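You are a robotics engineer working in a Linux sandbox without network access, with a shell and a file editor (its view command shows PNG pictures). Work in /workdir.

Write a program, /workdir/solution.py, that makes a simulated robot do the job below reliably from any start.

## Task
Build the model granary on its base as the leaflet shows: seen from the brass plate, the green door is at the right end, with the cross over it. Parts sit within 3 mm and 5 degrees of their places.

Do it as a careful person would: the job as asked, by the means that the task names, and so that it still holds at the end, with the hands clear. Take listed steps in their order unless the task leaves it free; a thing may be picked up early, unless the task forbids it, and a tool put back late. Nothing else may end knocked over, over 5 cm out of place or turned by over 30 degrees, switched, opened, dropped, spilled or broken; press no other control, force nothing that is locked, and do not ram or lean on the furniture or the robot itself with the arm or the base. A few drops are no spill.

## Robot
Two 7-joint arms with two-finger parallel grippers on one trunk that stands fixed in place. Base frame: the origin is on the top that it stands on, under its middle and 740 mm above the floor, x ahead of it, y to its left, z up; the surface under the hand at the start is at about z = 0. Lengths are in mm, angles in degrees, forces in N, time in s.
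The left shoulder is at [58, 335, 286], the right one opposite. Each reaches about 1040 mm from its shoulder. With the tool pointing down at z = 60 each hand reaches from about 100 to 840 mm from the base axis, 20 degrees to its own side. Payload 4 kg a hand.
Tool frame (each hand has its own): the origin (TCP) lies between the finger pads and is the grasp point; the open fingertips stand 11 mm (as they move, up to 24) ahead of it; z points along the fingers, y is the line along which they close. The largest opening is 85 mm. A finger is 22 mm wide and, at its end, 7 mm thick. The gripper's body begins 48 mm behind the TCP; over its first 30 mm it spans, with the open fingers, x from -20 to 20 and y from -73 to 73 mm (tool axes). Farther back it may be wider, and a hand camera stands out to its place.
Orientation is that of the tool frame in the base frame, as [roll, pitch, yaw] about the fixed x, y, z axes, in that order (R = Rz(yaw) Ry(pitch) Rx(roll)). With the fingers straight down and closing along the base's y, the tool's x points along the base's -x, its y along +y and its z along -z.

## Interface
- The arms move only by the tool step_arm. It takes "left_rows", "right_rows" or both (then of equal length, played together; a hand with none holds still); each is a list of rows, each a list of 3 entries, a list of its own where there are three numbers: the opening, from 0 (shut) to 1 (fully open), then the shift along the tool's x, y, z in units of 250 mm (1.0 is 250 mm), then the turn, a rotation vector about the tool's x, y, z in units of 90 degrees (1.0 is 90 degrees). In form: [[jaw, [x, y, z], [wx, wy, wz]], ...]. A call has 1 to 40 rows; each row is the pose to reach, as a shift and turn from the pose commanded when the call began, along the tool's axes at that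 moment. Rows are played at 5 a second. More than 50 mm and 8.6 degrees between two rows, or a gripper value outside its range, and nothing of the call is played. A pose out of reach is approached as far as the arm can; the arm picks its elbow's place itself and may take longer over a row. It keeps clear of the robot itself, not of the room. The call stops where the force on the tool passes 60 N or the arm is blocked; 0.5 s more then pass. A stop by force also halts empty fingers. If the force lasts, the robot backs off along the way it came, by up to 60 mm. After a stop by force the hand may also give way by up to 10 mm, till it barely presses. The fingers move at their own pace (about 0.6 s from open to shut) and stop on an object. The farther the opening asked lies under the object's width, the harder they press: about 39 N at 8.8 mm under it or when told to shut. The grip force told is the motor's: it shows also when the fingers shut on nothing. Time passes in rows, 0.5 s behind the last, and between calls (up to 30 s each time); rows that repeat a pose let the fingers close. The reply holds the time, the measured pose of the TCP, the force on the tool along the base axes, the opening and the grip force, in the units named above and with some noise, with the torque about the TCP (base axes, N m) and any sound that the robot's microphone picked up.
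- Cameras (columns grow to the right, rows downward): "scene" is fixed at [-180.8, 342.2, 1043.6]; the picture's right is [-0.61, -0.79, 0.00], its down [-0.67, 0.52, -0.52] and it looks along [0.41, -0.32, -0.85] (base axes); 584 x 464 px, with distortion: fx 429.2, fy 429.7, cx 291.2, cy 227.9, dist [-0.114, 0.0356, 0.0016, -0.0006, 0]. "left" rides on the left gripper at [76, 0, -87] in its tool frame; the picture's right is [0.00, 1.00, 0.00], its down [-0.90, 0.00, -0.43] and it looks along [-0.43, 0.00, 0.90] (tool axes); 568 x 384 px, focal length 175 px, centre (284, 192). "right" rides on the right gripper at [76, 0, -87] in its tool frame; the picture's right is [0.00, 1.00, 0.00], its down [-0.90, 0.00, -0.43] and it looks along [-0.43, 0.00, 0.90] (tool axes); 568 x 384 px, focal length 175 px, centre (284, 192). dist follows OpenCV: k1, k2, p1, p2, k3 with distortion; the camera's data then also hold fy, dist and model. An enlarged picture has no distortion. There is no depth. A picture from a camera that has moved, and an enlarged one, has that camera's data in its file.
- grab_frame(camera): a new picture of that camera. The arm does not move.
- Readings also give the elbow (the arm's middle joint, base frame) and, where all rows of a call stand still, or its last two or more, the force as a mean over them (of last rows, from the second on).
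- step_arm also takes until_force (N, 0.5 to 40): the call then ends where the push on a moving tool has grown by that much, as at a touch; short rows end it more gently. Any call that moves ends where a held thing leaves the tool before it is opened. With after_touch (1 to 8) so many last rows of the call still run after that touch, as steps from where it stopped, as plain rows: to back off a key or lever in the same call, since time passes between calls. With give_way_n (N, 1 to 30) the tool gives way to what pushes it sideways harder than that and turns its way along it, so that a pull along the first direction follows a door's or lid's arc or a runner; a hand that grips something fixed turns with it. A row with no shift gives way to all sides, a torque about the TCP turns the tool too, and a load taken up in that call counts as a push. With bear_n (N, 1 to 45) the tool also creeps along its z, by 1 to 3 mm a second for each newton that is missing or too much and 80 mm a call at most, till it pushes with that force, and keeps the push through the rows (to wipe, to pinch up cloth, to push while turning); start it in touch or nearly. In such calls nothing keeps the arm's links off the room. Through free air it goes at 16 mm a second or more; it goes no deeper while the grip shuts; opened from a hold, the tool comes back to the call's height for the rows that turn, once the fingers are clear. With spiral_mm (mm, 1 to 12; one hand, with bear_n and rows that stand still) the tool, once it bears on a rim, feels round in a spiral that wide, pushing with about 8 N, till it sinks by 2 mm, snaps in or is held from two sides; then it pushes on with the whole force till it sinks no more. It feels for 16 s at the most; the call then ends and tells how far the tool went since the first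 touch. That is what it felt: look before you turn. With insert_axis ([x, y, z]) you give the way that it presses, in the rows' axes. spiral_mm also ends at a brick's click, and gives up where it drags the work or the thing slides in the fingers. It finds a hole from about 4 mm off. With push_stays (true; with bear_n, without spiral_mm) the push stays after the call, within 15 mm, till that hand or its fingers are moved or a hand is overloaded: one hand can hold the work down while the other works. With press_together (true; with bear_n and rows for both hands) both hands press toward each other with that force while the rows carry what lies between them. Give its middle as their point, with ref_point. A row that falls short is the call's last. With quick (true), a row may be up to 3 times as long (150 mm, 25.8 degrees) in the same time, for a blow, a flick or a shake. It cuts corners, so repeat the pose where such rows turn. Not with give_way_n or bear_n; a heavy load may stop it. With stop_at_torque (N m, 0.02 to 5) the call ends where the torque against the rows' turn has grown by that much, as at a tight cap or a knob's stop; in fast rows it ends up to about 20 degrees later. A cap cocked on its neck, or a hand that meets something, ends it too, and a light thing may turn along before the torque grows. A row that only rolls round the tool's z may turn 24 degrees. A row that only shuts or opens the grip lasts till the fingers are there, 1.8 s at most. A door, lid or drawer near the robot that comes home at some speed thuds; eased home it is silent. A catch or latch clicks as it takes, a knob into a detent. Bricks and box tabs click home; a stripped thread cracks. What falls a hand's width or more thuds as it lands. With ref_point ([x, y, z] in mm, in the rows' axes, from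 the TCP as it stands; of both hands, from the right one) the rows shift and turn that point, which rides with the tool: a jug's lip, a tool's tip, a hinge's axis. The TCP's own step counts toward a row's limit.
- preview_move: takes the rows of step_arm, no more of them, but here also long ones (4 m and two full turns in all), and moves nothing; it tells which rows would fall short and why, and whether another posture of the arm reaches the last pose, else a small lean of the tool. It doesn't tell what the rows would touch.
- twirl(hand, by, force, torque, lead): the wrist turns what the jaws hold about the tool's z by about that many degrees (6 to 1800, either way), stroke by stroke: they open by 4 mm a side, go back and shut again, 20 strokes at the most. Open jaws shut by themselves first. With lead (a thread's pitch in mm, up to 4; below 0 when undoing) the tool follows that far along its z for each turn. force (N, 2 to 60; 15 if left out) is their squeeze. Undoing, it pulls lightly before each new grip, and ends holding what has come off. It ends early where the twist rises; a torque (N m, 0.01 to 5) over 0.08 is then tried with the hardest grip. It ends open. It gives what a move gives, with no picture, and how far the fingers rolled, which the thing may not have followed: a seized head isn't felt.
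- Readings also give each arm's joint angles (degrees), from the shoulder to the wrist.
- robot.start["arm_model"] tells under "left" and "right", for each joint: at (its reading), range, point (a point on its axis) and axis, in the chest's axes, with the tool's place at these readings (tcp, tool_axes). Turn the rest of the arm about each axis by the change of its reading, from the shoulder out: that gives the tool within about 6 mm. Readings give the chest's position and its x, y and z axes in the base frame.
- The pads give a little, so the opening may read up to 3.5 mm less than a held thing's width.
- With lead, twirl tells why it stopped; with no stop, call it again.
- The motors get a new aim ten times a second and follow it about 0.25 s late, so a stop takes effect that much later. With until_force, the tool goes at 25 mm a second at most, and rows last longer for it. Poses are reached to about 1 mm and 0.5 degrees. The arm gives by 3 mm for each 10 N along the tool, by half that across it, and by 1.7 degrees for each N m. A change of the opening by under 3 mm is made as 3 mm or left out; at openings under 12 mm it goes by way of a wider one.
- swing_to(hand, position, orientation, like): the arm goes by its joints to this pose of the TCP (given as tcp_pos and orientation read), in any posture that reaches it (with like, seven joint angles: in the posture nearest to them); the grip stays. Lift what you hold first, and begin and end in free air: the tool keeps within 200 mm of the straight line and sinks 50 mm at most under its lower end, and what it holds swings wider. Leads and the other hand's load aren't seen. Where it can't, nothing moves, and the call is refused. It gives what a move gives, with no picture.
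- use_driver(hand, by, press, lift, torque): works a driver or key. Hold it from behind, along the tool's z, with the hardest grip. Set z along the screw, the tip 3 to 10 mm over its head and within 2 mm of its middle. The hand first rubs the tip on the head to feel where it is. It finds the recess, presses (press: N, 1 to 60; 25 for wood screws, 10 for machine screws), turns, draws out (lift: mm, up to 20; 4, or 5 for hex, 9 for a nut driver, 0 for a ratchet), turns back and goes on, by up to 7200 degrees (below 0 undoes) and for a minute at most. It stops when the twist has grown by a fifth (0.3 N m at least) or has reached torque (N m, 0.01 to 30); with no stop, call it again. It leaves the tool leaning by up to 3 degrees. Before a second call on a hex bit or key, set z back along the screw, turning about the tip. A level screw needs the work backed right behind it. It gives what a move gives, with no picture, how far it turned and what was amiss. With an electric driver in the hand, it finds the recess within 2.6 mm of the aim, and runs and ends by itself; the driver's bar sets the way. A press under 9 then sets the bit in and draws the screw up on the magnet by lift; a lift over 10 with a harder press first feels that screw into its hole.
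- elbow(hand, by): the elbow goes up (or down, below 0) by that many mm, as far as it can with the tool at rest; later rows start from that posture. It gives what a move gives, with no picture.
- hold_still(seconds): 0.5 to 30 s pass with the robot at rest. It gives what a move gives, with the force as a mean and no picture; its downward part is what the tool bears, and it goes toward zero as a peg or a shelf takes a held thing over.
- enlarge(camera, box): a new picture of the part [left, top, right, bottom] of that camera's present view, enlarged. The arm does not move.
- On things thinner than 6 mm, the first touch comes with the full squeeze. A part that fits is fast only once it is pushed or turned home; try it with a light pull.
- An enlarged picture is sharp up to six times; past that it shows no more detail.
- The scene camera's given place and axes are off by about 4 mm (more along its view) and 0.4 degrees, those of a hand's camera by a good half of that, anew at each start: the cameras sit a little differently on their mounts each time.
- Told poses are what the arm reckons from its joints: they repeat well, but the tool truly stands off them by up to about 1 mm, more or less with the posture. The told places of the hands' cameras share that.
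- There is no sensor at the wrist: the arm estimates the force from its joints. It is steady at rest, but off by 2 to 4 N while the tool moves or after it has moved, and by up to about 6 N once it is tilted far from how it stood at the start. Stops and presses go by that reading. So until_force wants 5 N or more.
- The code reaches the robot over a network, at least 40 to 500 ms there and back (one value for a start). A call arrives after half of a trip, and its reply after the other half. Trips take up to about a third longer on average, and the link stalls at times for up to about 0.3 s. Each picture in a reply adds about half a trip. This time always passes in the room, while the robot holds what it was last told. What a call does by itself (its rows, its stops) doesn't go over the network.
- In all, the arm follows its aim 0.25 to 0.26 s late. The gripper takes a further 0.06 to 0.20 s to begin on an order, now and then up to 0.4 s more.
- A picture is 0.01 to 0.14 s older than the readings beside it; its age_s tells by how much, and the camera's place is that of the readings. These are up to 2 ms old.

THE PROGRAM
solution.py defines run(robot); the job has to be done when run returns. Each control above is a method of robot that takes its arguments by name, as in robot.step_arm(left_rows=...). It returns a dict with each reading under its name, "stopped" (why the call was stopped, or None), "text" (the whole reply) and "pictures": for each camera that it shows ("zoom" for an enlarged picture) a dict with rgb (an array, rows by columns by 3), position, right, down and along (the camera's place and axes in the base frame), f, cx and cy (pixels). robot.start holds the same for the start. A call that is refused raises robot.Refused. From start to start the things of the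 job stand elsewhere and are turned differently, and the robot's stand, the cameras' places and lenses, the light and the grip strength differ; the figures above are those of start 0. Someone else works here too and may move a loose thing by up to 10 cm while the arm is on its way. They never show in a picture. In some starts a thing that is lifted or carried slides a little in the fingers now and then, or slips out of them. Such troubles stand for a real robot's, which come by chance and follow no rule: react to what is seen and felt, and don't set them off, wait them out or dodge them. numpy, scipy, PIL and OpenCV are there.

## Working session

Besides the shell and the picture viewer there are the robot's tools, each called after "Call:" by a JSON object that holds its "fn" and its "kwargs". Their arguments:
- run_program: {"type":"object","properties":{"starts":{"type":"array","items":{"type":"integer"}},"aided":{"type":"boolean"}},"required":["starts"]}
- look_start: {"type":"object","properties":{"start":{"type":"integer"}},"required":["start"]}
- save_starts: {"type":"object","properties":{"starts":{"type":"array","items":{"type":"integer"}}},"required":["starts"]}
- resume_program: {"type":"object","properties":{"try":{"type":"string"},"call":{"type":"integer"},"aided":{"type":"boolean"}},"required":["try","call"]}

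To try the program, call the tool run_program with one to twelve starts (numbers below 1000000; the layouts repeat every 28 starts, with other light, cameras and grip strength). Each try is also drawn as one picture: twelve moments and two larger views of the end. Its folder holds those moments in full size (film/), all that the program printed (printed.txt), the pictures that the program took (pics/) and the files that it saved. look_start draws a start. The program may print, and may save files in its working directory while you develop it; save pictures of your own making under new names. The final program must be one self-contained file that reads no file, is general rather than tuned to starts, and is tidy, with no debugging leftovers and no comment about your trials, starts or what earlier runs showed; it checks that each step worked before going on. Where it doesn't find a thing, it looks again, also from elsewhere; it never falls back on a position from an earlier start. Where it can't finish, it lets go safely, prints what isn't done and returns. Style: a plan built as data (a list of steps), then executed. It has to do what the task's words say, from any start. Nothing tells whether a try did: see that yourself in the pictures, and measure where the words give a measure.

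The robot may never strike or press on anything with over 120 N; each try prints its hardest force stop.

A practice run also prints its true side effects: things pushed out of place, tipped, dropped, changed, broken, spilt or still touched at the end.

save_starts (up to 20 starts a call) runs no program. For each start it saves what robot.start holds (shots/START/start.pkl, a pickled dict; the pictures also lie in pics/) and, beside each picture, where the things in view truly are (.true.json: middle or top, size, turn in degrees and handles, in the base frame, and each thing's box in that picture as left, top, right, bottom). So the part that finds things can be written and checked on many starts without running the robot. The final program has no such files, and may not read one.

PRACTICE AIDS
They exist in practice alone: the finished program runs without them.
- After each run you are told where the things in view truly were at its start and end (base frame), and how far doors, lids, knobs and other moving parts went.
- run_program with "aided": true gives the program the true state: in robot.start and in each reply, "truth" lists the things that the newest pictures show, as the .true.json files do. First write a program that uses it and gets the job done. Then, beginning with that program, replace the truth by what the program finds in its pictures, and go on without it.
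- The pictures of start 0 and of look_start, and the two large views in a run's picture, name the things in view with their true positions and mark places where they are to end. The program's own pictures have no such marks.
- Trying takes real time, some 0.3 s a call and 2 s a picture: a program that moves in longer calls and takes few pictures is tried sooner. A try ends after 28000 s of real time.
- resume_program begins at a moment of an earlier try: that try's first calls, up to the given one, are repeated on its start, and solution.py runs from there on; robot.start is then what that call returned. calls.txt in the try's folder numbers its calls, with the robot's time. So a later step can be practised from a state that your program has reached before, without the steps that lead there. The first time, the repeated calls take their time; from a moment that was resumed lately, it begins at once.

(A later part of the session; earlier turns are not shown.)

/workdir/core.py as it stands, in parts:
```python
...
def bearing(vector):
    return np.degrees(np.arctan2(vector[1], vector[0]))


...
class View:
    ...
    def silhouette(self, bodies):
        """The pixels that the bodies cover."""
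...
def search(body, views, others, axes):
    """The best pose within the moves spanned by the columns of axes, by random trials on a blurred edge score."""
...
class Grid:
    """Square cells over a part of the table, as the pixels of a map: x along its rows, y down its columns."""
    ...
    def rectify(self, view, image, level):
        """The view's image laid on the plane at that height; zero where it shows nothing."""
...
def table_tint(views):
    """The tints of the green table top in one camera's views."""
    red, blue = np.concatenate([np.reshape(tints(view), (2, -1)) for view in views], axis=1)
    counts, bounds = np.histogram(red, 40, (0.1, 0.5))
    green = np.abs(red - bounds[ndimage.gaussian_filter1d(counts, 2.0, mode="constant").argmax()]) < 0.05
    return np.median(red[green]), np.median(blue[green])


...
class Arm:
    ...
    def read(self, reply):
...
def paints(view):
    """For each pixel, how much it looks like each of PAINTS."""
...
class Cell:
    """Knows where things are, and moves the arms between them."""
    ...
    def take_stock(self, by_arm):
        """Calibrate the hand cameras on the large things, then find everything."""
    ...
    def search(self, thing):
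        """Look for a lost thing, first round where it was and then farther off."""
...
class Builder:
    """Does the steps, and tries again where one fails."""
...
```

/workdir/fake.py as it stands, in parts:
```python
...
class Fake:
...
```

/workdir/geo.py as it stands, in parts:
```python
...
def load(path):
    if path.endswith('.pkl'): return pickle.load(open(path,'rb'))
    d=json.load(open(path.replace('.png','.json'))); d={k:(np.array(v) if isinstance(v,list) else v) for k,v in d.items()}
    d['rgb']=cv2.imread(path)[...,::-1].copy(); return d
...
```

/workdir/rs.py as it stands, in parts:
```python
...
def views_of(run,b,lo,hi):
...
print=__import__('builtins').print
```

Call:
{"fn": "run_program", "kwargs": {"starts": [4,5,6,8,9,12,14,16,17,18,19,20], "aided": true}}

```text
start 4: the program ran to its end; ended at 936 s after 737 calls; force stops 0; side effects: none; picture: runs/017_start4/film.png
truly, at the start (base frame, mm): granary base middle [354.0, -98.0, 11.0], turned -79.0 degrees; granary pillar middle [278.0, 55.0, 39.0], turned -77.0 degrees; pillar capstone middle [274.0, 484.0, 6.0], turned -136.0 degrees; granary pillar middle [121.0, 112.0, 39.0], turned 163.0 degrees; pillar capstone middle [198.0, -63.0, 6.0], turned -131.0 degrees; granary pillar middle [377.0, 154.0, 39.0], turned -105.0 degrees; pillar capstone middle [39.0, 161.0, 6.0], turned 153.0 degrees; granary pillar middle [507.0, 12.0, 39.0], turned -94.0 degrees; pillar capstone middle [516.0, 449.0, 6.0], turned 138.0 degrees; granary pillar middle [204.0, -175.0, 39.0], turned -110.0 degrees; pillar capstone middle [359.0, 392.0, 6.0], turned 31.0 degrees; granary pillar middle [494.0, -93.0, 39.0], turned -32.0 degrees; pillar capstone middle [269.0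, 337.0, 6.0], turned -95.0 degrees; granary floor middle [268.0, -343.0, 19.0], turned 7.0 degrees; door gable middle [499.0, -312.0, 59.0], turned 108.0 degrees; plain gable middle [517.0, -365.0, 59.0], turned -72.0 degrees
truly, at the end (base frame, mm): granary base middle [354.0, -98.0, 11.0], turned -79.0 degrees; granary pillar middle [311.0, -28.0, 50.0], turned 11.0 degrees; pillar capstone middle [398.0, -169.0, 73.0], turned -110.0 degrees; pillar capstone middle [310.0, -28.0, 73.0], turned 2.0 degrees; granary pillar middle [342.0, -181.0, 50.0], turned 101.0 degrees; granary pillar middle [368.0, -17.0, 50.0], turned 11.0 degrees; pillar capstone middle [341.0, -181.0, 73.0], turned -47.0 degrees; granary pillar middle [326.0, -104.0, 50.0], turned -169.0 degrees; pillar capstone middle [383.0, -92.0, 73.0], turned -62.0 degrees; granary pillar middle [383.0, -93.0, 50.0], turned -169.0 degrees; pillar capstone middle [367.0, -17.0, 73.0], turned -115.0 degrees; granary floor middle [354.0, -99.0, 97.0], turned 101.0 degrees; door gable middle [374.0, -201.0, 133.0], turned -78.0 degrees; plain gable middle [333.0, 3.0, 133.0], turned 101.0 degrees; roof cross middle [374.0, -203.0, 227.0], turned 102.0 degrees; roof pinnacle middle [334.0, 1.0, 224.0], turned -79.0 degrees
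built 20 t 936 250:pillar 6: pillar does not go in | 679:cross: cross sits askew

start 5: the program ran to its end; ended at 848 s after 652 calls; force stops 0; side effects: none; picture: runs/017_start5/film.png
truly, at the start (base frame, mm): granary base middle [338.0, -263.0, 11.0], turned -162.0 degrees; granary pillar middle [357.0, 9.0, 39.0], turned 42.0 degrees; pillar capstone middle [113.0, -200.0, 6.0], turned -66.0 degrees; granary pillar middle [209.0, -172.0, 39.0], turned -177.0 degrees; pillar capstone middle [90.0, 226.0, 6.0], turned -33.0 degrees; granary pillar middle [310.0, -150.0, 39.0], turned -53.0 degrees; pillar capstone middle [329.0, 174.0, 6.0], turned 31.0 degrees; granary pillar middle [68.0, 57.0, 39.0], turned 46.0 degrees; pillar capstone middle [330.0, 305.0, 6.0], turned -125.0 degrees; granary pillar middle [261.0, 279.0, 39.0], turned -25.0 degrees; pillar capstone middle [135.0, 158.0, 6.0], turned -142.0 degrees; granary pillar middle [378.0, -118.0, 39.0], turned 8.0 degrees; pillar capstone middle [204.0, 192.0, 6.0], turned -97.0 degrees; granary floor middle [211.0, -589.0, 19.0], turned -122.0 degrees; door gable middle [476.0, -455.0, 59.0], turned 103.0 degrees; plain gable middle [489.0, -510.0, 59.0], turned -77.0 degrees
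truly, at the end (base frame, mm): granary base middle [338.0, -263.0, 11.0], turned -162.0 degrees; granary pillar middle [347.0, -292.0, 50.0], turned -163.0 degrees; granary pillar middle [330.0, -236.0, 50.0], turned -163.0 degrees; granary pillar middle [422.0, -268.0, 50.0], turned -73.0 degrees; pillar capstone middle [422.0, -268.0, 73.0], turned 148.0 degrees; granary pillar middle [255.0, -260.0, 50.0], turned 18.0 degrees; pillar capstone middle [273.0, -315.0, 73.0], turned -99.0 degrees; granary pillar middle [273.0, -315.0, 50.0], turned 18.0 degrees; granary pillar middle [404.0, -213.0, 50.0], turned -72.0 degrees; pillar capstone middle [347.0, -291.0, 73.0], turned 56.0 degrees; granary floor middle [338.0, -264.0, 97.0], turned 18.0 degrees; door gable middle [239.0, -296.0, 133.0], turned -163.0 degrees; plain gable middle [434.0, -594.0, 23.0], turned -29.0 degrees; roof cross middle [542.0, -243.0, 30.0], turned 90.0 degrees; roof pinnacle middle [427.0, -629.0, 7.0], turned 135.0 degrees; slatted wall middle [603.0, -532.0, 38.0], turned -68.0 degrees
built 14 t 848 175:pillar 4: pillar does not sit in fingers as it should | 177:pillar 4: pillar slipped out of fingers | 544:plain gable: plain gable does not sit in fingers as it shoul | 546:plain gable: plain gable slipped out of fingers | 652:plain gable: plain gable is nowhere to be seen | 652:plain gable: no plain gable can be brought to its place | 652:GAVE UP plain gable is not in place

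start 6: the program did not end by itself; ended at 101 s after 76 calls; force stops 0; side effects: none; picture: runs/017_start6/film.png
truly, at the start (base frame, mm): granary base middle [283.0, 110.0, 11.0], turned 111.0 degrees; granary pillar middle [478.0, 170.0, 39.0], turned -163.0 degrees; pillar capstone middle [203.0, 371.0, 6.0], turned 61.0 degrees; granary pillar middle [266.0, 402.0, 39.0], turned 86.0 degrees; pillar capstone middle [384.0, 693.0, 6.0], turned 139.0 degrees; granary pillar middle [526.0, 541.0, 39.0], turned 145.0 degrees; pillar capstone middle [446.0, 342.0, 6.0], turned 118.0 degrees; granary pillar middle [391.0, 502.0, 39.0], turned -155.0 degrees; pillar capstone middle [255.0, 474.0, 6.0], turned 61.0 degrees; granary pillar middle [243.0, 603.0, 39.0], turned 141.0 degrees; pillar capstone middle [473.0, 471.0, 6.0], turned -169.0 degrees; granary pillar middle [439.0, 42.0, 39.0], turned -5.0 degrees; pillar capstone middle [640.0, 542.0, 6.0], turned -144.0 degrees; granary floor middle [195.0, -193.0, 19.0], turned -108.0 degrees; door gable middle [368.0, -179.0, 59.0], turned 76.0 degrees; plain gable middle [355.0, -233.0, 59.0], turned -104.0 degrees
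truly, at the end (base frame, mm): granary base middle [283.0, 110.0, 11.0], turned 111.0 degrees; granary pillar middle [478.0, 170.0, 39.0], turned -163.0 degrees; pillar capstone middle [203.0, 371.0, 6.0], turned 61.0 degrees; granary pillar middle [266.0, 402.0, 39.0], turned 86.0 degrees; pillar capstone middle [384.0, 693.0, 6.0], turned 139.0 degrees; granary pillar middle [526.0, 541.0, 39.0], turned 145.0 degrees; pillar capstone middle [446.0, 342.0, 6.0], turned 118.0 degrees; granary pillar middle [391.0, 502.0, 39.0], turned -155.0 degrees; pillar capstone middle [255.0, 474.0, 6.0], turned 61.0 degrees; granary pillar middle [243.0, 603.0, 39.0], turned 141.0 degrees; pillar capstone middle [473.0, 471.0, 6.0], turned -169.0 degrees; granary pillar middle [439.0, 42.0, 39.0], turned -5.0 degrees; pillar capstone middle [640.0, 542.0, 6.0], turned -144.0 degrees; granary floor middle [195.0, -193.0, 19.0], turned -108.0 degrees; door gable middle [368.0, -179.0, 59.0], turned 76.0 degrees; plain gable middle [355.0, -233.0, 59.0], turned -104.0 degrees

start 8: the program ran to its end; ended at 1040 s after 746 calls; force stops 0; side effects: none; picture: runs/017_start8/film.png
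truly, at the start (base frame, mm): granary base middle [316.0, 85.0, 11.0], turned 4.0 degrees; granary pillar middle [587.0, 562.0, 39.0], turned 152.0 degrees; pillar capstone middle [406.0, 231.0, 6.0], turned 81.0 degrees; granary pillar middle [387.0, 318.0, 39.0], turned 25.0 degrees; pillar capstone middle [173.0, 615.0, 6.0], turned 116.0 degrees; granary pillar middle [128.0, 164.0, 39.0], turned -37.0 degrees; pillar capstone middle [421.0, 621.0, 6.0], turned -17.0 degrees; granary pillar middle [662.0, 463.0, 39.0], turned 12.0 degrees; pillar capstone middle [273.0, 533.0, 6.0], turned -19.0 degrees; granary pillar middle [395.0, 429.0, 39.0], turned -22.0 degrees; pillar capstone middle [446.0, 376.0, 6.0], turned -22.0 degrees; granary pillar middle [189.0, 307.0, 39.0], turned -24.0 degrees; pillar capstone middle [503.0, 542.0, 6.0], turned 9.0 degrees; granary floor middle [173.0, -135.0, 19.0], turned -18.0 degrees; door gable middle [373.0, -168.0, 59.0], turned 76.0 degrees; plain gable middle [360.0, -223.0, 59.0], turned -104.0 degrees
truly, at the end (base frame, mm): granary base middle [316.0, 85.0, 11.0], turned 4.0 degrees; granary pillar middle [393.0, 119.0, 50.0], turned -86.0 degrees; pillar capstone middle [240.0, 52.0, 73.0], turned -65.0 degrees; granary pillar middle [318.0, 56.0, 50.0], turned -176.0 degrees; pillar capstone middle [392.0, 119.0, 73.0], turned 89.0 degrees; pillar capstone middle [396.0, 62.0, 73.0], turned -178.0 degrees; granary pillar middle [396.0, 61.0, 50.0], turned -86.0 degrees; pillar capstone middle [318.0, 56.0, 73.0], turned 24.0 degrees; granary pillar middle [315.0, 114.0, 50.0], turned 4.0 degrees; pillar capstone middle [237.0, 110.0, 73.0], turned 149.0 degrees; granary pillar middle [237.0, 110.0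, 50.0], turned -86.0 degrees; pillar capstone middle [315.0, 114.0, 73.0], turned -121.0 degrees; granary floor middle [317.0, 86.0, 97.0], turned 4.0 degrees; plain gable middle [213.0, 80.0, 133.0], turned -176.0 degrees; roof cross middle [423.0, 94.0, 227.0], turned -176.0 degrees; roof pinnacle middle [215.0, 80.0, 224.0], turned -176.0 degrees
built 20 t 1040 230:pillar 5: pillar does not go in | 596:back wall: wall sits askew | 627:back wall: wall sits askew

start 9: the program ran to its end; ended at 988 s after 653 calls; force stops 0; side effects: none; picture: runs/017_start9/film.png
truly, at the start (base frame, mm): granary base middle [392.0, -279.0, 11.0], turned -89.0 degrees; granary pillar middle [259.0, -260.0, 39.0], turned -91.0 degrees; pillar capstone middle [401.0, 159.0, 6.0], turned 17.0 degrees; granary pillar middle [379.0, 44.0, 39.0], turned -44.0 degrees; pillar capstone middle [137.0, 72.0, 6.0], turned 129.0 degrees; granary pillar middle [184.0, -261.0, 39.0], turned 140.0 degrees; pillar capstone middle [327.0, 261.0, 6.0], turned -139.0 degrees; granary pillar middle [401.0, -58.0, 39.0], turned 167.0 degrees; pillar capstone middle [290.0, 142.0, 6.0], turned 74.0 degrees; granary pillar middle [398.0, -108.0, 39.0], turned -41.0 degrees; pillar capstone middle [113.0, 166.0, 6.0], turned -131.0 degrees; granary pillar middle [373.0, -11.0, 39.0], turned -62.0 degrees; pillar capstone middle [514.0, 178.0, 6.0], turned 77.0 degrees; granary floor middle [117.0, -509.0, 19.0], turned -144.0 degrees; door gable middle [395.0, -559.0, 59.0], turned 110.0 degrees; plain gable middle [414.0, -612.0, 59.0], turned -70.0 degrees
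truly, at the end (base frame, mm): granary base middle [392.0, -279.0, 11.0], turned -89.0 degrees; granary pillar middle [364.0, -279.0, 50.0], turned -89.0 degrees; pillar capstone middle [420.0, -201.0, 73.0], turned -57.0 degrees; granary pillar middle [423.0, -356.0, 50.0], turned -89.0 degrees; pillar capstone middle [423.0, -356.0, 73.0], turned 41.0 degrees; granary pillar middle [420.0, -201.0, 50.0], turned 91.0 degrees; pillar capstone middle [362.0, -201.0, 73.0], turned 30.0 degrees; granary pillar middle [362.0, -202.0, 50.0], turned -89.0 degrees; granary pillar middle [365.0, -358.0, 50.0], turned -179.0 degrees; pillar capstone middle [422.0, -278.0, 73.0], turned -55.0 degrees; granary floor middle [393.0, -278.0, 97.0], turned -89.0 degrees; door gable middle [396.0, -383.0, 133.0], turned -89.0 degrees; plain gable middle [391.0, -175.0, 133.0], turned 91.0 degrees; roof cross middle [396.0, -382.0, 227.0], turned -89.0 degrees; roof pinnacle middle [392.0, -174.0, 224.0], turned -89.0 degrees; slatted wall middle [356.0, -280.0, 124.0], turned 91.0 degrees
built 20 t 987

start 12: the program did not end by itself; ended at 93 s after 81 calls; force stops 0; side effects: none; picture: runs/017_start12/film.png
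truly, at the start (base frame, mm): granary base middle [323.0, 216.0, 11.0], turned -95.0 degrees; granary pillar middle [215.0, 682.0, 39.0], turned 17.0 degrees; pillar capstone middle [449.0, 643.0, 6.0], turned 12.0 degrees; granary pillar middle [160.0, 220.0, 39.0], turned -46.0 degrees; pillar capstone middle [177.0, 618.0, 6.0], turned 30.0 degrees; granary pillar middle [192.0, 520.0, 39.0], turned -130.0 degrees; pillar capstone middle [355.0, 607.0, 6.0], turned 18.0 degrees; granary pillar middle [452.0, 538.0, 39.0], turned 5.0 degrees; pillar capstone middle [359.0, 692.0, 6.0], turned -86.0 degrees; granary pillar middle [235.0, 356.0, 39.0], turned 167.0 degrees; pillar capstone middle [452.0, 329.0, 6.0], turned 52.0 degrees; granary pillar middle [292.0, 579.0, 39.0], turned -30.0 degrees; pillar capstone middle [484.0, 765.0, 6.0], turned -7.0 degrees; granary floor middle [201.0, 19.0, 19.0], turned 177.0 degrees; door gable middle [376.0, -90.0, 59.0], turned 79.0 degrees; plain gable middle [365.0, -145.0, 59.0], turned -101.0 degrees
truly, at the end (base frame, mm): granary base middle [323.0, 216.0, 11.0], turned -95.0 degrees; granary pillar middle [215.0, 682.0, 39.0], turned 17.0 degrees; pillar capstone middle [449.0, 643.0, 6.0], turned 12.0 degrees; granary pillar middle [160.0, 220.0, 39.0], turned -46.0 degrees; pillar capstone middle [177.0, 618.0, 6.0], turned 30.0 degrees; granary pillar middle [192.0, 520.0, 39.0], turned -130.0 degrees; pillar capstone middle [355.0, 607.0, 6.0], turned 18.0 degrees; granary pillar middle [452.0, 538.0, 39.0], turned 5.0 degrees; pillar capstone middle [359.0, 692.0, 6.0], turned -86.0 degrees; granary pillar middle [235.0, 356.0, 39.0], turned 167.0 degrees; pillar capstone middle [452.0, 329.0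, 6.0], turned 52.0 degrees; granary pillar middle [292.0, 579.0, 39.0], turned -30.0 degrees; pillar capstone middle [484.0, 765.0, 6.0], turned -7.0 degrees; granary floor middle [201.0, 19.0, 19.0], turned 177.0 degrees; door gable middle [376.0, -90.0, 59.0], turned 79.0 degrees; plain gable middle [365.0, -145.0, 59.0], turned -101.0 degrees

start 14: the program ran to its end; ended at 880 s after 686 calls; force stops 0; side effects: none; picture: runs/017_start14/film.png
truly, at the start (base frame, mm): granary base middle [310.0, -311.0, 11.0], turned 14.0 degrees; granary pillar middle [376.0, -58.0, 39.0], turned -74.0 degrees; pillar capstone middle [207.0, -127.0, 6.0], turned 96.0 degrees; granary pillar middle [531.0, -157.0, 39.0], turned -76.0 degrees; pillar capstone middle [80.0, 110.0, 6.0], turned -108.0 degrees; granary pillar middle [274.0, -127.0, 39.0], turned -122.0 degrees; pillar capstone middle [152.0, 181.0, 6.0], turned -84.0 degrees; granary pillar middle [346.0, 46.0, 39.0], turned 173.0 degrees; pillar capstone middle [323.0, 256.0, 6.0], turned 64.0 degrees; granary pillar middle [27.0, -106.0, 39.0], turned 5.0 degrees; pillar capstone middle [419.0, 265.0, 6.0], turned 71.0 degrees; granary pillar middle [421.0, -108.0, 39.0], turned 109.0 degrees; pillar capstone middle [341.0, 111.0, 6.0], turned 117.0 degrees; granary floor middle [239.0, -612.0, 19.0], turned 73.0 degrees; door gable middle [478.0, -458.0, 59.0], turned 80.0 degrees; plain gable middle [468.0, -514.0, 59.0], turned -100.0 degrees
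truly, at the end (base frame, mm): granary base middle [310.0, -311.0, 11.0], turned 14.0 degrees; granary pillar middle [304.0, -282.0, 50.0], turned 13.0 degrees; pillar capstone middle [240.0, -356.0, 73.0], turned 20.0 degrees; granary pillar middle [317.0, -338.0, 50.0], turned -166.0 degrees; granary pillar middle [241.0, -356.0, 50.0], turned -166.0 degrees; pillar capstone middle [304.0, -282.0, 73.0], turned 155.0 degrees; granary pillar middle [393.0, -319.0, 50.0], turned -166.0 degrees; pillar capstone middle [393.0, -319.0, 73.0], turned -55.0 degrees; granary pillar middle [379.0, -264.0, 50.0], turned -166.0 degrees; pillar capstone middle [379.0, -264.0, 73.0], turned 38.0 degrees; granary pillar middle [228.0, -300.0, 50.0], turned 104.0 degrees; pillar capstone middle [227.0, -299.0, 73.0], turned 27.0 degrees; granary floor middle [311.0, -310.0, 97.0], turned -166.0 degrees; door gable middle [413.0, -286.0, 133.0], turned 14.0 degrees; plain gable middle [211.0, -336.0, 133.0], turned -166.0 degrees; roof cross middle [413.0, -285.0, 227.0], turned -166.0 degrees
built 20 t 880

start 16: the program ran to its end; ended at 1145 s after 709 calls; force stops 0; side effects: none; picture: runs/017_start16/film.png
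truly, at the start (base frame, mm): granary base middle [355.0, -201.0, 11.0], turned -82.0 degrees; granary pillar middle [147.0, 91.0, 39.0], turned -72.0 degrees; pillar capstone middle [371.0, 309.0, 6.0], turned -65.0 degrees; granary pillar middle [369.0, 61.0, 39.0], turned 63.0 degrees; pillar capstone middle [128.0, 212.0, 6.0], turned -171.0 degrees; granary pillar middle [189.0, 130.0, 39.0], turned 99.0 degrees; pillar capstone middle [268.0, 337.0, 6.0], turned -75.0 degrees; granary pillar middle [475.0, 190.0, 39.0], turned 152.0 degrees; pillar capstone middle [203.0, 197.0, 6.0], turned -6.0 degrees; granary pillar middle [143.0, -152.0, 39.0], turned 179.0 degrees; pillar capstone middle [109.0, -26.0, 6.0], turned 154.0 degrees; granary pillar middle [400.0, 143.0, 39.0], turned 14.0 degrees; pillar capstone middle [591.0, 259.0, 6.0], turned -114.0 degrees; granary floor middle [257.0, -486.0, 19.0], turned 31.0 degrees; door gable middle [469.0, -474.0, 59.0], turned 98.0 degrees; plain gable middle [477.0, -530.0, 59.0], turned -82.0 degrees
truly, at the end (base frame, mm): granary base middle [355.0, -201.0, 11.0], turned -82.0 degrees; granary pillar middle [327.0, -205.0, 50.0], turned -171.0 degrees; pillar capstone middle [339.0, -282.0, 73.0], turned 3.0 degrees; granary pillar middle [373.0, -120.0, 50.0], turned -82.0 degrees; granary pillar middle [338.0, -282.0, 50.0], turned 99.0 degrees; pillar capstone middle [397.0, -274.0, 73.0], turned 86.0 degrees; granary pillar middle [396.0, -274.0, 50.0], turned 99.0 degrees; pillar capstone middle [373.0, -120.0, 73.0], turned -58.0 degrees; granary pillar middle [315.0, -128.0, 50.0], turned 99.0 degrees; granary pillar middle [384.0, -197.0, 50.0], turned -81.0 degrees; pillar capstone middle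 [385.0, -198.0, 73.0], turned -31.0 degrees; granary floor middle [356.0, -201.0, 97.0], turned 98.0 degrees; door gable middle [371.0, -303.0, 133.0], turned -82.0 degrees; plain gable middle [341.0, -97.0, 133.0], turned 98.0 degrees; roof cross middle [372.0, -303.0, 227.0], turned -81.0 degrees; roof pinnacle middle [341.0, -97.0, 224.0], turned 98.0 degrees
built 20 t 1144 667:pinnacle: pinnacle is not where it was

start 17: the program did not end by itself; ended at 81 s after 72 calls; force stops 0; side effects: none; picture: runs/017_start17/film.png
truly, at the start (base frame, mm): granary base middle [361.0, -216.0, 11.0], turned -84.0 degrees; granary pillar middle [491.0, -96.0, 39.0], turned 124.0 degrees; pillar capstone middle [529.0, 282.0, 6.0], turned 16.0 degrees; granary pillar middle [98.0, -48.0, 39.0], turned -21.0 degrees; pillar capstone middle [107.0, 245.0, 6.0], turned -139.0 degrees; granary pillar middle [503.0, -173.0, 39.0], turned 2.0 degrees; pillar capstone middle [364.0, 104.0, 6.0], turned -120.0 degrees; granary pillar middle [421.0, -28.0, 39.0], turned -150.0 degrees; pillar capstone middle [340.0, 173.0, 6.0], turned -157.0 degrees; granary pillar middle [154.0, 101.0, 39.0], turned -145.0 degrees; pillar capstone middle [234.0, 173.0, 6.0], turned -175.0 degrees; granary pillar middle [215.0, -212.0, 39.0], turned -160.0 degrees; pillar capstone middle [220.0, 260.0, 6.0], turned 125.0 degrees; granary floor middle [213.0, -518.0, 19.0], turned -74.0 degrees; door gable middle [483.0, -472.0, 59.0], turned 99.0 degrees; plain gable middle [491.0, -528.0, 59.0], turned -81.0 degrees
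truly, at the end (base frame, mm): granary base middle [361.0, -216.0, 11.0], turned -84.0 degrees; granary pillar middle [491.0, -96.0, 39.0], turned 124.0 degrees; pillar capstone middle [529.0, 282.0, 6.0], turned 16.0 degrees; granary pillar middle [98.0, -48.0, 39.0], turned -21.0 degrees; pillar capstone middle [107.0, 245.0, 6.0], turned -139.0 degrees; granary pillar middle [503.0, -173.0, 39.0], turned 2.0 degrees; pillar capstone middle [364.0, 104.0, 6.0], turned -120.0 degrees; granary pillar middle [421.0, -28.0, 39.0], turned -150.0 degrees; pillar capstone middle [340.0, 173.0, 6.0], turned -157.0 degrees; granary pillar middle [154.0, 101.0, 39.0], turned -145.0 degrees; pillar capstone middle [234.0, 173.0, 6.0], turned -175.0 degrees; granary pillar middle [215.0, -212.0, 39.0], turned -160.0 degrees; pillar capstone middle [220.0, 260.0, 6.0], turned 125.0 degrees; granary floor middle [213.0, -518.0, 19.0], turned -74.0 degrees; door gable middle [483.0, -472.0, 59.0], turned 99.0 degrees; plain gable middle [491.0, -528.0, 59.0], turned -81.0 degrees

start 18: the program ran to its end; ended at 928 s after 722 calls; force stops 0; side effects: hg wall1 is still touched; picture: runs/017_start18/film.png
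truly, at the start (base frame, mm): granary base middle [390.0, -276.0, 11.0], turned -169.0 degrees; granary pillar middle [248.0, 122.0, 39.0], turned -47.0 degrees; pillar capstone middle [74.0, 187.0, 6.0], turned 58.0 degrees; granary pillar middle [314.0, -147.0, 39.0], turned -105.0 degrees; pillar capstone middle [105.0, -225.0, 6.0], turned -103.0 degrees; granary pillar middle [369.0, -125.0, 39.0], turned 154.0 degrees; pillar capstone middle [287.0, 305.0, 6.0], turned -128.0 degrees; granary pillar middle [169.0, 134.0, 39.0], turned -128.0 degrees; pillar capstone middle [166.0, 20.0, 6.0], turned 178.0 degrees; granary pillar middle [400.0, -41.0, 39.0], turned 125.0 degrees; pillar capstone middle [245.0, 211.0, 6.0], turned -27.0 degrees; granary pillar middle [92.0, -1.0, 39.0], turned 4.0 degrees; pillar capstone middle [572.0, 200.0, 6.0], turned -30.0 degrees; granary floor middle [147.0, -599.0, 19.0], turned 112.0 degrees; door gable middle [437.0, -538.0, 59.0], turned 87.0 degrees; plain gable middle [434.0, -594.0, 59.0], turned -93.0 degrees
truly, at the end (base frame, mm): granary base middle [390.0, -276.0, 11.0], turned -169.0 degrees; granary pillar middle [307.0, -259.0, 52.0], turned 11.0 degrees; granary pillar middle [473.0, -291.0, 51.0], turned -169.0 degrees; granary pillar middle [460.0, -231.0, 51.0], turned 101.0 degrees; pillar capstone middle [319.0, -321.0, 74.0], turned 53.0 degrees; pillar capstone middle [473.0, -291.0, 74.0], turned 54.0 degrees; granary pillar middle [385.0, -245.0, 51.0], turned 11.0 degrees; pillar capstone middle [396.0, -305.0, 74.0], turned -152.0 degrees; granary floor middle [387.0, -267.0, 102.0], turned -171.0 degrees; door gable middle [283.0, -278.0, 137.0], turned -171.0 degrees; plain gable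 middle [489.0, -245.0, 138.0], turned 9.0 degrees; roof cross middle [417.0, -445.0, 30.0], turned 150.0 degrees; roof pinnacle middle [551.0, -469.0, 27.0], turned -145.0 degrees; slatted wall middle [370.0, -244.0, 198.0], turned 11.0 degrees; slatted wall middle [598.0, -615.0, 38.0], turned -98.0 degrees; granary roof middle [508.0, -7.0, 29.0], turned -88.0 degrees
built 15 t 928 204:pillar 5: pillar slipped out of fingers | 369:capstone 3: capstone slipped out of fingers | 406:capstone 3: capstone slipped out of fingers | 662:front wall: wall sits askew | 690:front wall: wall does not go in | 696:front wall: door gable is not where it was | 722:front wall: door gable is not where it was | 722:GAVE UP front wall is not in place

start 19: the program did not end by itself; ended at 91 s after 74 calls; force stops 0; side effects: none; picture: runs/017_start19/film.png
truly, at the start (base frame, mm): granary base middle [350.0, -137.0, 11.0], turned -176.0 degrees; granary pillar middle [243.0, 285.0, 39.0], turned 179.0 degrees; pillar capstone middle [384.0, 252.0, 6.0], turned -101.0 degrees; granary pillar middle [354.0, 57.0, 39.0], turned 66.0 degrees; pillar capstone middle [329.0, 400.0, 6.0], turned -118.0 degrees; granary pillar middle [115.0, 171.0, 39.0], turned -90.0 degrees; pillar capstone middle [390.0, 172.0, 6.0], turned -19.0 degrees; granary pillar middle [443.0, 313.0, 39.0], turned -11.0 degrees; pillar capstone middle [65.0, 244.0, 6.0], turned -166.0 degrees; granary pillar middle [392.0, 0.0, 39.0], turned -89.0 degrees; pillar capstone middle [472.0, 383.0, 6.0], turned -147.0 degrees; granary pillar middle [141.0, 217.0, 39.0], turned -26.0 degrees; pillar capstone middle [560.0, 344.0, 6.0], turned -83.0 degrees; granary floor middle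 [135.0, -522.0, 19.0], turned -93.0 degrees; door gable middle [413.0, -416.0, 59.0], turned 86.0 degrees; plain gable middle [409.0, -472.0, 59.0], turned -94.0 degrees
truly, at the end (base frame, mm): granary base middle [350.0, -137.0, 11.0], turned -176.0 degrees; granary pillar middle [243.0, 285.0, 39.0], turned 179.0 degrees; pillar capstone middle [384.0, 252.0, 6.0], turned -101.0 degrees; granary pillar middle [354.0, 57.0, 39.0], turned 66.0 degrees; pillar capstone middle [329.0, 400.0, 6.0], turned -118.0 degrees; granary pillar middle [115.0, 171.0, 39.0], turned -90.0 degrees; pillar capstone middle [390.0, 172.0, 6.0], turned -19.0 degrees; granary pillar middle [443.0, 313.0, 39.0], turned -11.0 degrees; pillar capstone middle [65.0, 244.0, 6.0], turned -166.0 degrees; granary pillar middle [392.0, 0.0, 39.0], turned -89.0 degrees; pillar capstone middle [472.0, 383.0, 6.0], turned -147.0 degrees; granary pillar middle [141.0, 217.0, 39.0], turned -26.0 degrees; pillar capstone middle [560.0, 344.0, 6.0], turned -83.0 degrees; granary floor middle [135.0, -522.0, 19.0], turned -93.0 degrees; door gable middle [413.0, -416.0, 59.0], turned 86.0 degrees; plain gable middle [409.0, -472.0, 59.0], turned -94.0 degrees

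start 20: the program ran to its end; ended at 804 s after 636 calls; force stops 0; side effects: none; picture: runs/017_start20/film.png
truly, at the start (base frame, mm): granary base middle [272.0, -241.0, 11.0], turned -98.0 degrees; granary pillar middle [121.0, -91.0, 39.0], turned -70.0 degrees; pillar capstone middle [322.0, 174.0, 6.0], turned 137.0 degrees; granary pillar middle [463.0, -181.0, 39.0], turned 84.0 degrees; pillar capstone middle [329.0, 284.0, 6.0], turned -166.0 degrees; granary pillar middle [188.0, 179.0, 39.0], turned 118.0 degrees; pillar capstone middle [327.0, -54.0, 6.0], turned 64.0 degrees; granary pillar middle [380.0, 159.0, 39.0], turned -63.0 degrees; pillar capstone middle [359.0, 14.0, 6.0], turned -5.0 degrees; granary pillar middle [132.0, 246.0, 39.0], turned 82.0 degrees; pillar capstone middle [357.0, 84.0, 6.0], turned -47.0 degrees; granary pillar middle [398.0, -225.0, 39.0], turned -175.0 degrees; pillar capstone middle [408.0, 252.0, 6.0], turned -96.0 degrees; granary floor middle [8.0, -519.0, 19.0], turned 91.0 degrees; door gable middle [296.0, -555.0, 59.0], turned 64.0 degrees; plain gable middle [271.0, -605.0, 59.0], turned -116.0 degrees
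truly, at the end (base frame, mm): granary base middle [272.0, -241.0, 11.0], turned -98.0 degrees; granary pillar middle [255.0, -160.0, 50.0], turned -8.0 degrees; pillar capstone middle [302.0, -247.0, 73.0], turned -176.0 degrees; granary pillar middle [244.0, -237.0, 50.0], turned -8.0 degrees; pillar capstone middle [290.0, -323.0, 73.0], turned -100.0 degrees; pillar capstone middle [255.0, -160.0, 73.0], turned -35.0 degrees; granary pillar middle [302.0, -246.0, 50.0], turned 172.0 degrees; pillar capstone middle [313.0, -169.0, 73.0], turned 31.0 degrees; pillar capstone middle [244.0, -237.0, 73.0], turned -86.0 degrees; granary pillar middle [313.0, -168.0, 50.0], turned 82.0 degrees; pillar capstone middle [233.0, -315.0, 73.0], turned -15.0 degrees; granary floor middle [273.0, -242.0, 97.0], turned -98.0 degrees; door gable middle [259.0, -346.0, 133.0], turned -98.0 degrees; plain gable middle [287.0, -140.0, 133.0], turned 82.0 degrees; roof cross middle [461.0, -359.0, 30.0], turned -22.0 degrees; roof pinnacle middle [146.0, -250.0, 27.0], turned -168.0 degrees
built 15 t 804 550:front wall: wall sits askew | 579:front wall: wall sits askew | 607:front wall: wall sits askew | 636:front wall: wall sits askew | 636:GAVE UP front wall is not in place
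```

```bash
cd /workdir; for s in 6 12 17 19; do echo == $s; cat runs/017_start$s/printed.txt | tail -5 | cut -c1-400; tail -3 runs/017_start$s/calls.txt | cut -c1-200; ls runs/017_start$s; tail -3 runs/017_start$s/log.txt | cut -c1-200; done; dmesg 2>/dev/null | tail -8; free -m
```

```text
== 6
74 100.0 s step_arm
75 100.2 s enlarge
76 100.5 s enlarge
calls.txt
film
film.png
pics
printed.txt
replies.txt
solution.py
start.pkl
views
== 12
79 93.1 s step_arm
80 93.2 s enlarge
81 93.3 s enlarge
calls.txt
film
film.png
log.txt
pics
printed.txt
replies.txt
solution.py
start.pkl
views
[29 37s]    step_arm STOP stopped in row 8 (right hand): the arm was blocked (upper arm on something outside); the commanded pose is now []
== 17
70 80.8 s step_arm
71 80.8 s enlarge
72 81.0 s enlarge
calls.txt
film
film.png
pics
printed.txt
replies.txt
solution.py
start.pkl
views
== 19
72 90.5 s step_arm
73 90.7 s enlarge
74 91.0 s enlarge
calls.txt
film
film.png
pics
printed.txt
replies.txt
solution.py
start.pkl
views
               total        used        free      shared  buff/cache   available
Mem:            3984         350        3217          13         646        3634
Swap:              0           0           0tail: cannot open 'runs/017_start6/log.txt' for reading: No such file or directory
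tail: cannot open 'runs/017_start17/log.txt' for reading: No such file or directory
tail: cannot open 'runs/017_start19/log.txt' for reading: No such file or directory
```

```bash
cd /workdir; export OMP_NUM_THREADS=1; cat > ts.py <<'E'
"offline take_stock on the first survey of a run: ts.py RUN"
from rs import *
import resource
def survey(run):
    run=sorted(glob.glob('/workdir/runs/'+run))[-1]
    r=fake.Fake(0); st=pickle.load(open(run+'/start.pkl','rb')); r.start=st; r.state=dict(st); b=Builder(r); r.cell=b.cell
    f=sorted(glob.glob(run+'/states/*.pkl')); hi=int(os.path.basename(f[0])[:4]) if f else 999
    W=views_of(os.path.basename(run),b,0,hi); return b,W,st
rss=lambda: resource.getrusage(resource.RUSAGE_SELF).ru_maxrss//1024
if __name__=='__main__':
    print('import',rss()); b,W,st=survey(sys.argv[1]); print('views',rss(),[len(v) for v in W.values()]); t=time.time()
    if '-p' in sys.argv:
        import cProfile,pstats; pr=cProfile.Profile(); pr.enable()
    b.cell.take_stock(W); print('stock',rss(),time.time()-t,[t.kind.name for t in b.cell.things if t.lost])
    if '-p' in sys.argv: pr.disable(); pstats.Stats(pr).sort_stats('cumtime').print_stats(22)
E
python3 ts.py 017_start6 -p 2>&1 | cut -c1-150 | grep -v '^$' | head -40
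```

```text
import 96
views 132 [18, 12]
stock 604 55.93785572052002 []
         40465280 function calls (40464774 primitive calls) in 55.924 seconds
   Ordered by: cumulative time
   List reduced from 367 to 22 due to restriction <22>
   ncalls  tottime  percall  cumtime  percall filename:lineno(function)
        1    0.001    0.001   55.933   55.933 core+devlog:1207(take_stock)
        2    0.000    0.000   35.469   17.735 core+devlog:1201(identify_all)
       19    0.020    0.001   35.469    1.867 core+devlog:1188(identify)
       16    0.009    0.001   35.438    2.215 core+devlog:928(recognise)
    14694    0.994    0.000   30.525    0.002 core+devlog:448(trace)
    14694    1.262    0.000   26.682    0.002 core+devlog:429(edge_points)
    14694    1.845    0.000   23.413    0.002 core+devlog:196(hidden)
        4    0.110    0.027   20.278    5.070 core+devlog:551(calibrate)
       85    0.000    0.000   12.663    0.149 core+devlog:1763(fit)
       85    0.002    0.000   12.663    0.149 core+devlog:545(fit)
       16    0.621    0.039   11.723    0.733 core+devlog:853(evidence)
      595    0.026    0.000   11.178    0.019 core+devlog:465(traces)
     5089    0.009    0.000   11.152    0.002 core+devlog:466(<genexpr>)
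      113    0.870    0.008   10.315    0.091 {built-in method builtins.sum}
     3472    0.013    0.000    9.445    0.003 core+devlog:855(<genexpr>)
     3360    0.757    0.000    9.432    0.003 core+devlog:586(rectify)
     3360    7.837    0.002    7.837    0.002 {warpPerspective}
       85    0.793    0.009    7.578    0.089 core+devlog:488(search)
       32    0.046    0.001    6.655    0.208 core+devlog:877(likely_poses)
      931    5.684    0.006    5.793    0.006 core+devlog:887(scores)
```

```bash
cd /workdir; grep -A14 '^#2[789] ' runs/017_start12/replies.txt | cut -c1-330 | grep -v 'left_\|chest' | head -50; python3 -c "
from PIL import Image
import glob
print(sorted(glob.glob('runs/017_start12/film/*'))[:20])"
```

```text
#27 preview_move {'right_rows': 12} every row is in reach
#28 step_arm {'right_rows': 16} time: 34.4
right_tcp_pos: [357.3, -355.5, 334.9]
right_orientation: [177.1, -4.0, 31.5]
right_ft_force: [0.0, -0.7, -3.0]
right_ft_torque: [0.01, -0.06, -0.01]
right_gripper_width: 85.2
right_finger_force: 0.1
--
#29 step_arm {'right_rows': 8} time: 37.3
right_tcp_pos: [357.4, -357.7, 335.7]
right_orientation: [174.4, 0.8, 74.7]
right_ft_force: [1.0, 2.5, -0.9]
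right_mean force: [0.54, 0.71, -1.22]
right_ft_torque: [-0.35, 0.12, -0.01]
['runs/017_start12/film/00_0s.png', 'runs/017_start12/film/01_6s.png', 'runs/017_start12/film/02_16s.png', 'runs/017_start12/film/03_21s.png', 'runs/017_start12/film/04_34s.png', 'runs/017_start12/film/05_43s.png', 'runs/017_start12/film/06_56s.png', 'runs/017_start12/film/07_61s.png', 'runs/017_start12/film/08_74s.png', 'runs/017_start12/film/09_79s.png', 'runs/017_start12/film/10_91s.png', 'runs/017_start12/film/11_93s.png']
```

View /workdir/runs/017_start12/film.png

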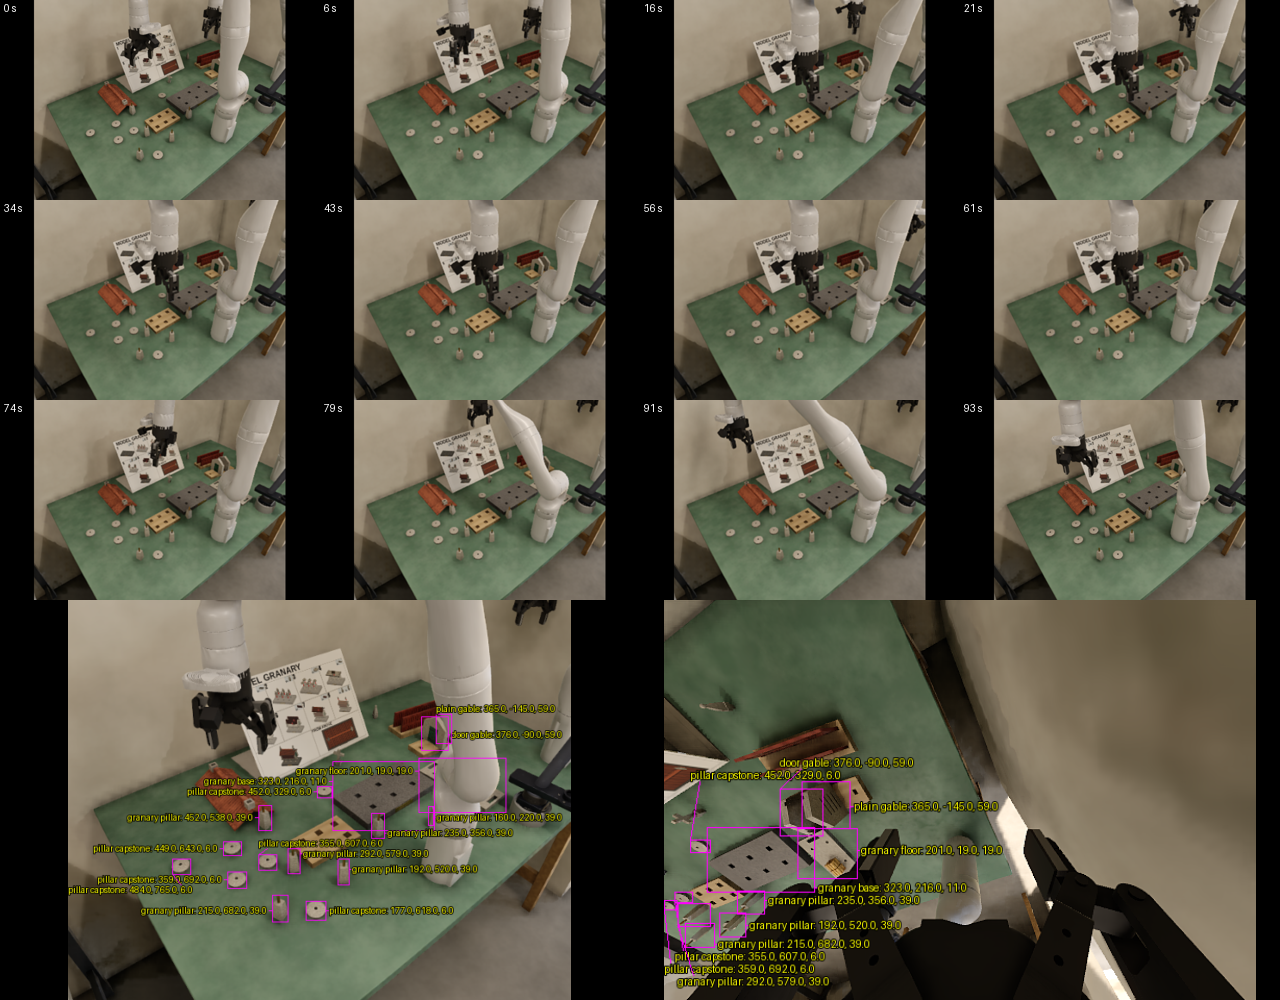

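```bash
cd /workdir; export OMP_NUM_THREADS=1; python3 - <<'E'
import re
t=open('runs/017_start12/replies.txt').read().split('\n#')
for r in t[:48]:
    g=lambda k:(re.search(k+r': (.*)',r) or [0,''])[1]
    if 'right_rows' in r.split('\n')[0] and 'step_arm' in r[:20] or 'elbow {' in r[:20] or 'swing' in r[:20]: print(r[:28].replace('\n',' '),g('right_tcp_pos'),g('right_orientation'),g('right_joint angles'),g('right_elbow'))
E
python3 - <<'E'
import sys; sys.path.insert(0,'/workdir')
from ts import *
for n in range(28):
    r=fake.Fake(n); c=Cell(r)
    ends=[k for k in range(4) if not c.long_sides[k]]
    print(n,' | '.join('%s %4.0f° rim %4.0f sh %s'%('L' if c.long_sides[k] else 'S',bearing(c.outward[k]),c.rims[k],[int(c.rims[k]-c.outward[k]@a.shoulder[:2]) for a in c.arms]) for k in range(4) if c.rims[k]>150 and min(c.rims[k]-c.outward[k]@a.shoulder[:2] for a in c.arms)<420))
E
```

```text
3 elbow {'hand': 'left', 'by [374.3, 38.1, 306.9] [180.0, 0.0, 180.0] [49.9, 24.4, 0.8, 75.2, -0.3, 80.4, 130.9] [176.0, -199.9, 669.2]
4 step_arm {'right_rows': 17 [374.1, 38.3, 335.1] [-179.9, 0.2, 63.9] [63.1, 24.6, 22.6, 71.1, -9.2, 86.2, 22.2] [144.9, -175.0, 668.2]
5 step_arm {'right_rows': 2} [374.5, 37.8, 334.8] [-179.9, 0.1, 49.7] [65.7, 24.9, 27.1, 71.4, -11.1, 86.4, 9.7] [139.0, -169.0, 666.0]
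6 elbow {'hand': 'right', 'b [374.5, 37.8, 334.8] [-179.9, 0.1, 49.6] [65.7, 24.9, 27.1, 71.4, -11.2, 86.4, 9.6] [139.0, -169.0, 666.0]
9 elbow {'hand': 'left', 'by [374.5, 37.8, 334.9] [-179.9, 0.1, 49.7] [65.7, 24.9, 27.1, 71.4, -11.2, 86.4, 9.6] [138.7, -168.8, 665.8]
10 swing_to {'hand': 'left', [374.5, 37.8, 334.9] [-179.9, 0.1, 49.7] [65.7, 24.9, 27.1, 71.4, -11.2, 86.4, 9.6] [138.7, -168.8, 665.8]
12 step_arm {'right_rows': 4 [305.5, 22.3, 335.3] [179.6, -0.2, 55.0] [72.9, 16.6, 24.4, 82.7, -6.5, 81.9, 6.5] [101.9, -214.9, 687.9]
16 step_arm {'right_rows': 5 [304.7, -158.0, 334.8] [179.9, -5.2, 35.0] [65.6, -6.5, 27.2, 107.1, 3.6, 73.6, -4.4] [47.0, -373.8, 703.9]
20 step_arm {'right_rows': 7 [137.0, -39.2, 334.7] [-175.1, -1.2, -5.4] [75.1, -4.7, -0.2, 106.1, 0.4, 73.6, -80.7] [56.0, -364.8, 705.0]
24 step_arm {'right_rows': 1 [357.0, -356.2, 335.0] [-175.1, -0.9, -85.1] [44.3, -8.7, 42.7, 107.4, 6.8, 74.1, -88.3] [21.9, -377.0, 701.9]
28 step_arm {'right_rows': 1 [357.3, -355.5, 334.9] [177.1, -4.0, 31.5] [72.2, -16.6, 60.2, 107.7, 16.3, 76.4, 15.6] [33.0, -442.1, 690.9]
29 step_arm {'right_rows': 8 [357.4, -357.7, 335.7] [174.4, 0.8, 74.7] [83.4, -22.7, 61.8, 107.9, 24.4, 80.0, 48.3] [51.0, -487.1, 676.1]
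30 step_arm {'right_rows': 1 [357.2, -357.9, 365.5] [174.3, 0.7, 74.6] [82.2, -22.5, 59.3, 102.9, 23.5, 85.3, 49.2] [47.1, -486.0, 677.1]
32 step_arm {'right_rows': 1 [311.4, -474.6, 350.0] [-179.9, 0.0, -30.0] [45.3, -11.7, 63.6, 102.8, 10.5, 82.6, -13.6] [10.0, -392.9, 699.0]
33 elbow {'hand': 'right', ' [311.2, -474.9, 350.3] [-179.9, 0.0, -30.0] [30.9, -7.7, 54.4, 102.7, 6.2, 81.8, -7.7] [19.9, -363.1, 704.1]
34 swing_to {'hand': 'right' [311.1, -474.2, 349.9] [-179.9, 0.0, -30.1] [-22.6, -3.1, 7.3, 101.7, 0.3, 81.4, -0.3] [37.0, -326.0, 706.1]
36 step_arm {'right_rows': 1 [358.7, -357.2, 334.6] [175.3, -0.7, 75.0] [-6.2, -4.6, -0.7, 106.0, 0.0, 73.8, 80.5] [26.2, -331.9, 705.1]
40 step_arm {'right_rows': 1 [136.6, -41.9, 334.6] [175.1, -0.8, 155.0] [30.9, -5.4, -39.1, 105.4, -3.9, 73.8, 85.8] [26.1, -358.1, 704.0]
44 step_arm {'right_rows': 2 [349.5, -287.6, 349.3] [179.0, -1.7, 38.0] [-1.6, -3.7, -8.9, 102.2, -0.6, 79.5, 30.7] [32.0, -335.0, 705.8]
45 step_arm {'right_rows': 1 [310.6, -475.9, 349.8] [179.8, 0.0, -30.1] [-20.4, -3.1, 9.3, 101.6, 0.7, 81.5, -0.5] [38.0, -328.0, 706.0]
0 S   98° rim  414 sh [95, 749]
1 S  103° rim  507 sh [199, 842]
2 S -101° rim  404 sh [738, 91]
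3 S -102° rim  496 sh [831, 186]
4 S  101° rim  546 sh [234, 881]
5 S  102° rim  399 sh [88, 734]
6 S -102° rim  514 sh [848, 202]
7 S  -88° rim  467 sh [794, 135]
8 S  -99° rim  532 sh [867, 215]
9 S   89° rim  429 sh [97, 757]
10 S  100° rim  418 sh [103, 753]
11 S   95° rim  387 sh [63, 720]
12 S  -95° rim  458 sh [792, 135]
13 S  104° rim  483 sh [178, 818]
14 S  101° rim  391 sh [79, 726]
15 S  -95° rim  645 sh [979, 322] | S   85° rim  751 sh [416, 1073]
16 S   96° rim  449 sh [127, 783]
17 S  102° rim  408 sh [97, 743]
18 S   90° rim  419 sh [89, 749]
19 S   92° rim  541 sh [213, 873]
20 S   87° rim  463 sh [130, 789]
21 S  -93° rim  595 sh [927, 268]
22 S  149° rim  186 sh [68, 405] | L -121° rim  323 sh [637, 69] | L   59° rim  544 sh [229, 797]
23 S   95° rim  438 sh [114, 772]
24 L   95° rim  425 sh [100, 758] | L  -85° rim  425 sh [748, 90]
25 S -105° rim  387 sh [721, 84]
26 S   94° rim  459 sh [133, 791]
27 L  -96° rim  400 sh [734, 78] | L   84° rim  461 sh [126, 782]
```

```bash
cd /workdir; export OMP_NUM_THREADS=1; cat > t30.py <<'E'
from ts import *
for run in sys.argv[1:]:
    b,W,st=survey(run); c=b.cell; V=sum(W.values(),[])
    for a,o in W.items():
        for v in o: v.tint=table_tint(o) if v is o[0] else o[0].tint
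    g=Grid((-800,-1400),(1600,1400),4.0); acc=sum(g.rectify(v,(paints(v)*(~v.silhouette(v.screens))[...,None]).astype(np.float32),0.0) for v in V)
    green=ndimage.binary_opening(acc[...,0]/(acc.sum(-1)+.3)>.45,iterations=2); l,n=ndimage.label(ndimage.binary_closing(green,iterations=5)); pts=g.points[l==1+np.bincount(l.ravel())[1:].argmax()]
    R=cv2.minAreaRect(pts.astype(np.float32)); print(run,np.round(R[1]),round(R[2],1),'start-est',[(int(bearing(o)),int(r),int(np.percentile(pts@o,99.9))) for o,r in zip(c.outward,c.rims)])
    if '12' in run[4:]:
        im=(np.dstack([acc[...,0]/(acc.sum(-1)+.3)]*3)*255).astype(np.uint8); cv2.polylines(im,[((c.corners-g.low)/4).astype(np.int32)],True,(0,0,255),1); cv2.imwrite('v/a.png',im)
E
python3 t30.py 017_start12 017_start6 017_start8 016_start2 016_start3 016_start15 016_start0
```

```text
017_start12 [1358.  850.] 84.5 start-est [(174, 92, 79), (-95, 458, 436), (-5, 769, 763), (84, 925, 916)]
017_start6 [1363.  852.] 78.6 start-est [(168, 89, 86), (-101, 513, 510), (-11, 764, 762), (78, 863, 848)]
017_start8 [1356.  851.] 81.4 start-est [(171, 104, 76), (-98, 532, 536), (-8, 761, 768), (81, 824, 814)]
016_start2 [1360.  852.] 78.7 start-est [(168, 104, 97), (-101, 403, 401), (-11, 754, 750), (78, 976, 953)]
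016_start3 [1359.  853.] 77.9 start-est [(167, 110, 115), (-102, 496, 479), (-12, 744, 731), (77, 895, 873)]
016_start15 [1368.  876.] 84.5 start-est [(174, 60, 76), (-95, 645, 622), (-5, 788, 780), (84, 750, 741)]
016_start0 [ 852. 1364.] 7.8 start-est [(97, 414, 403), (-172, 55, 57), (-82, 982, 954), (7, 800, 787)]
```

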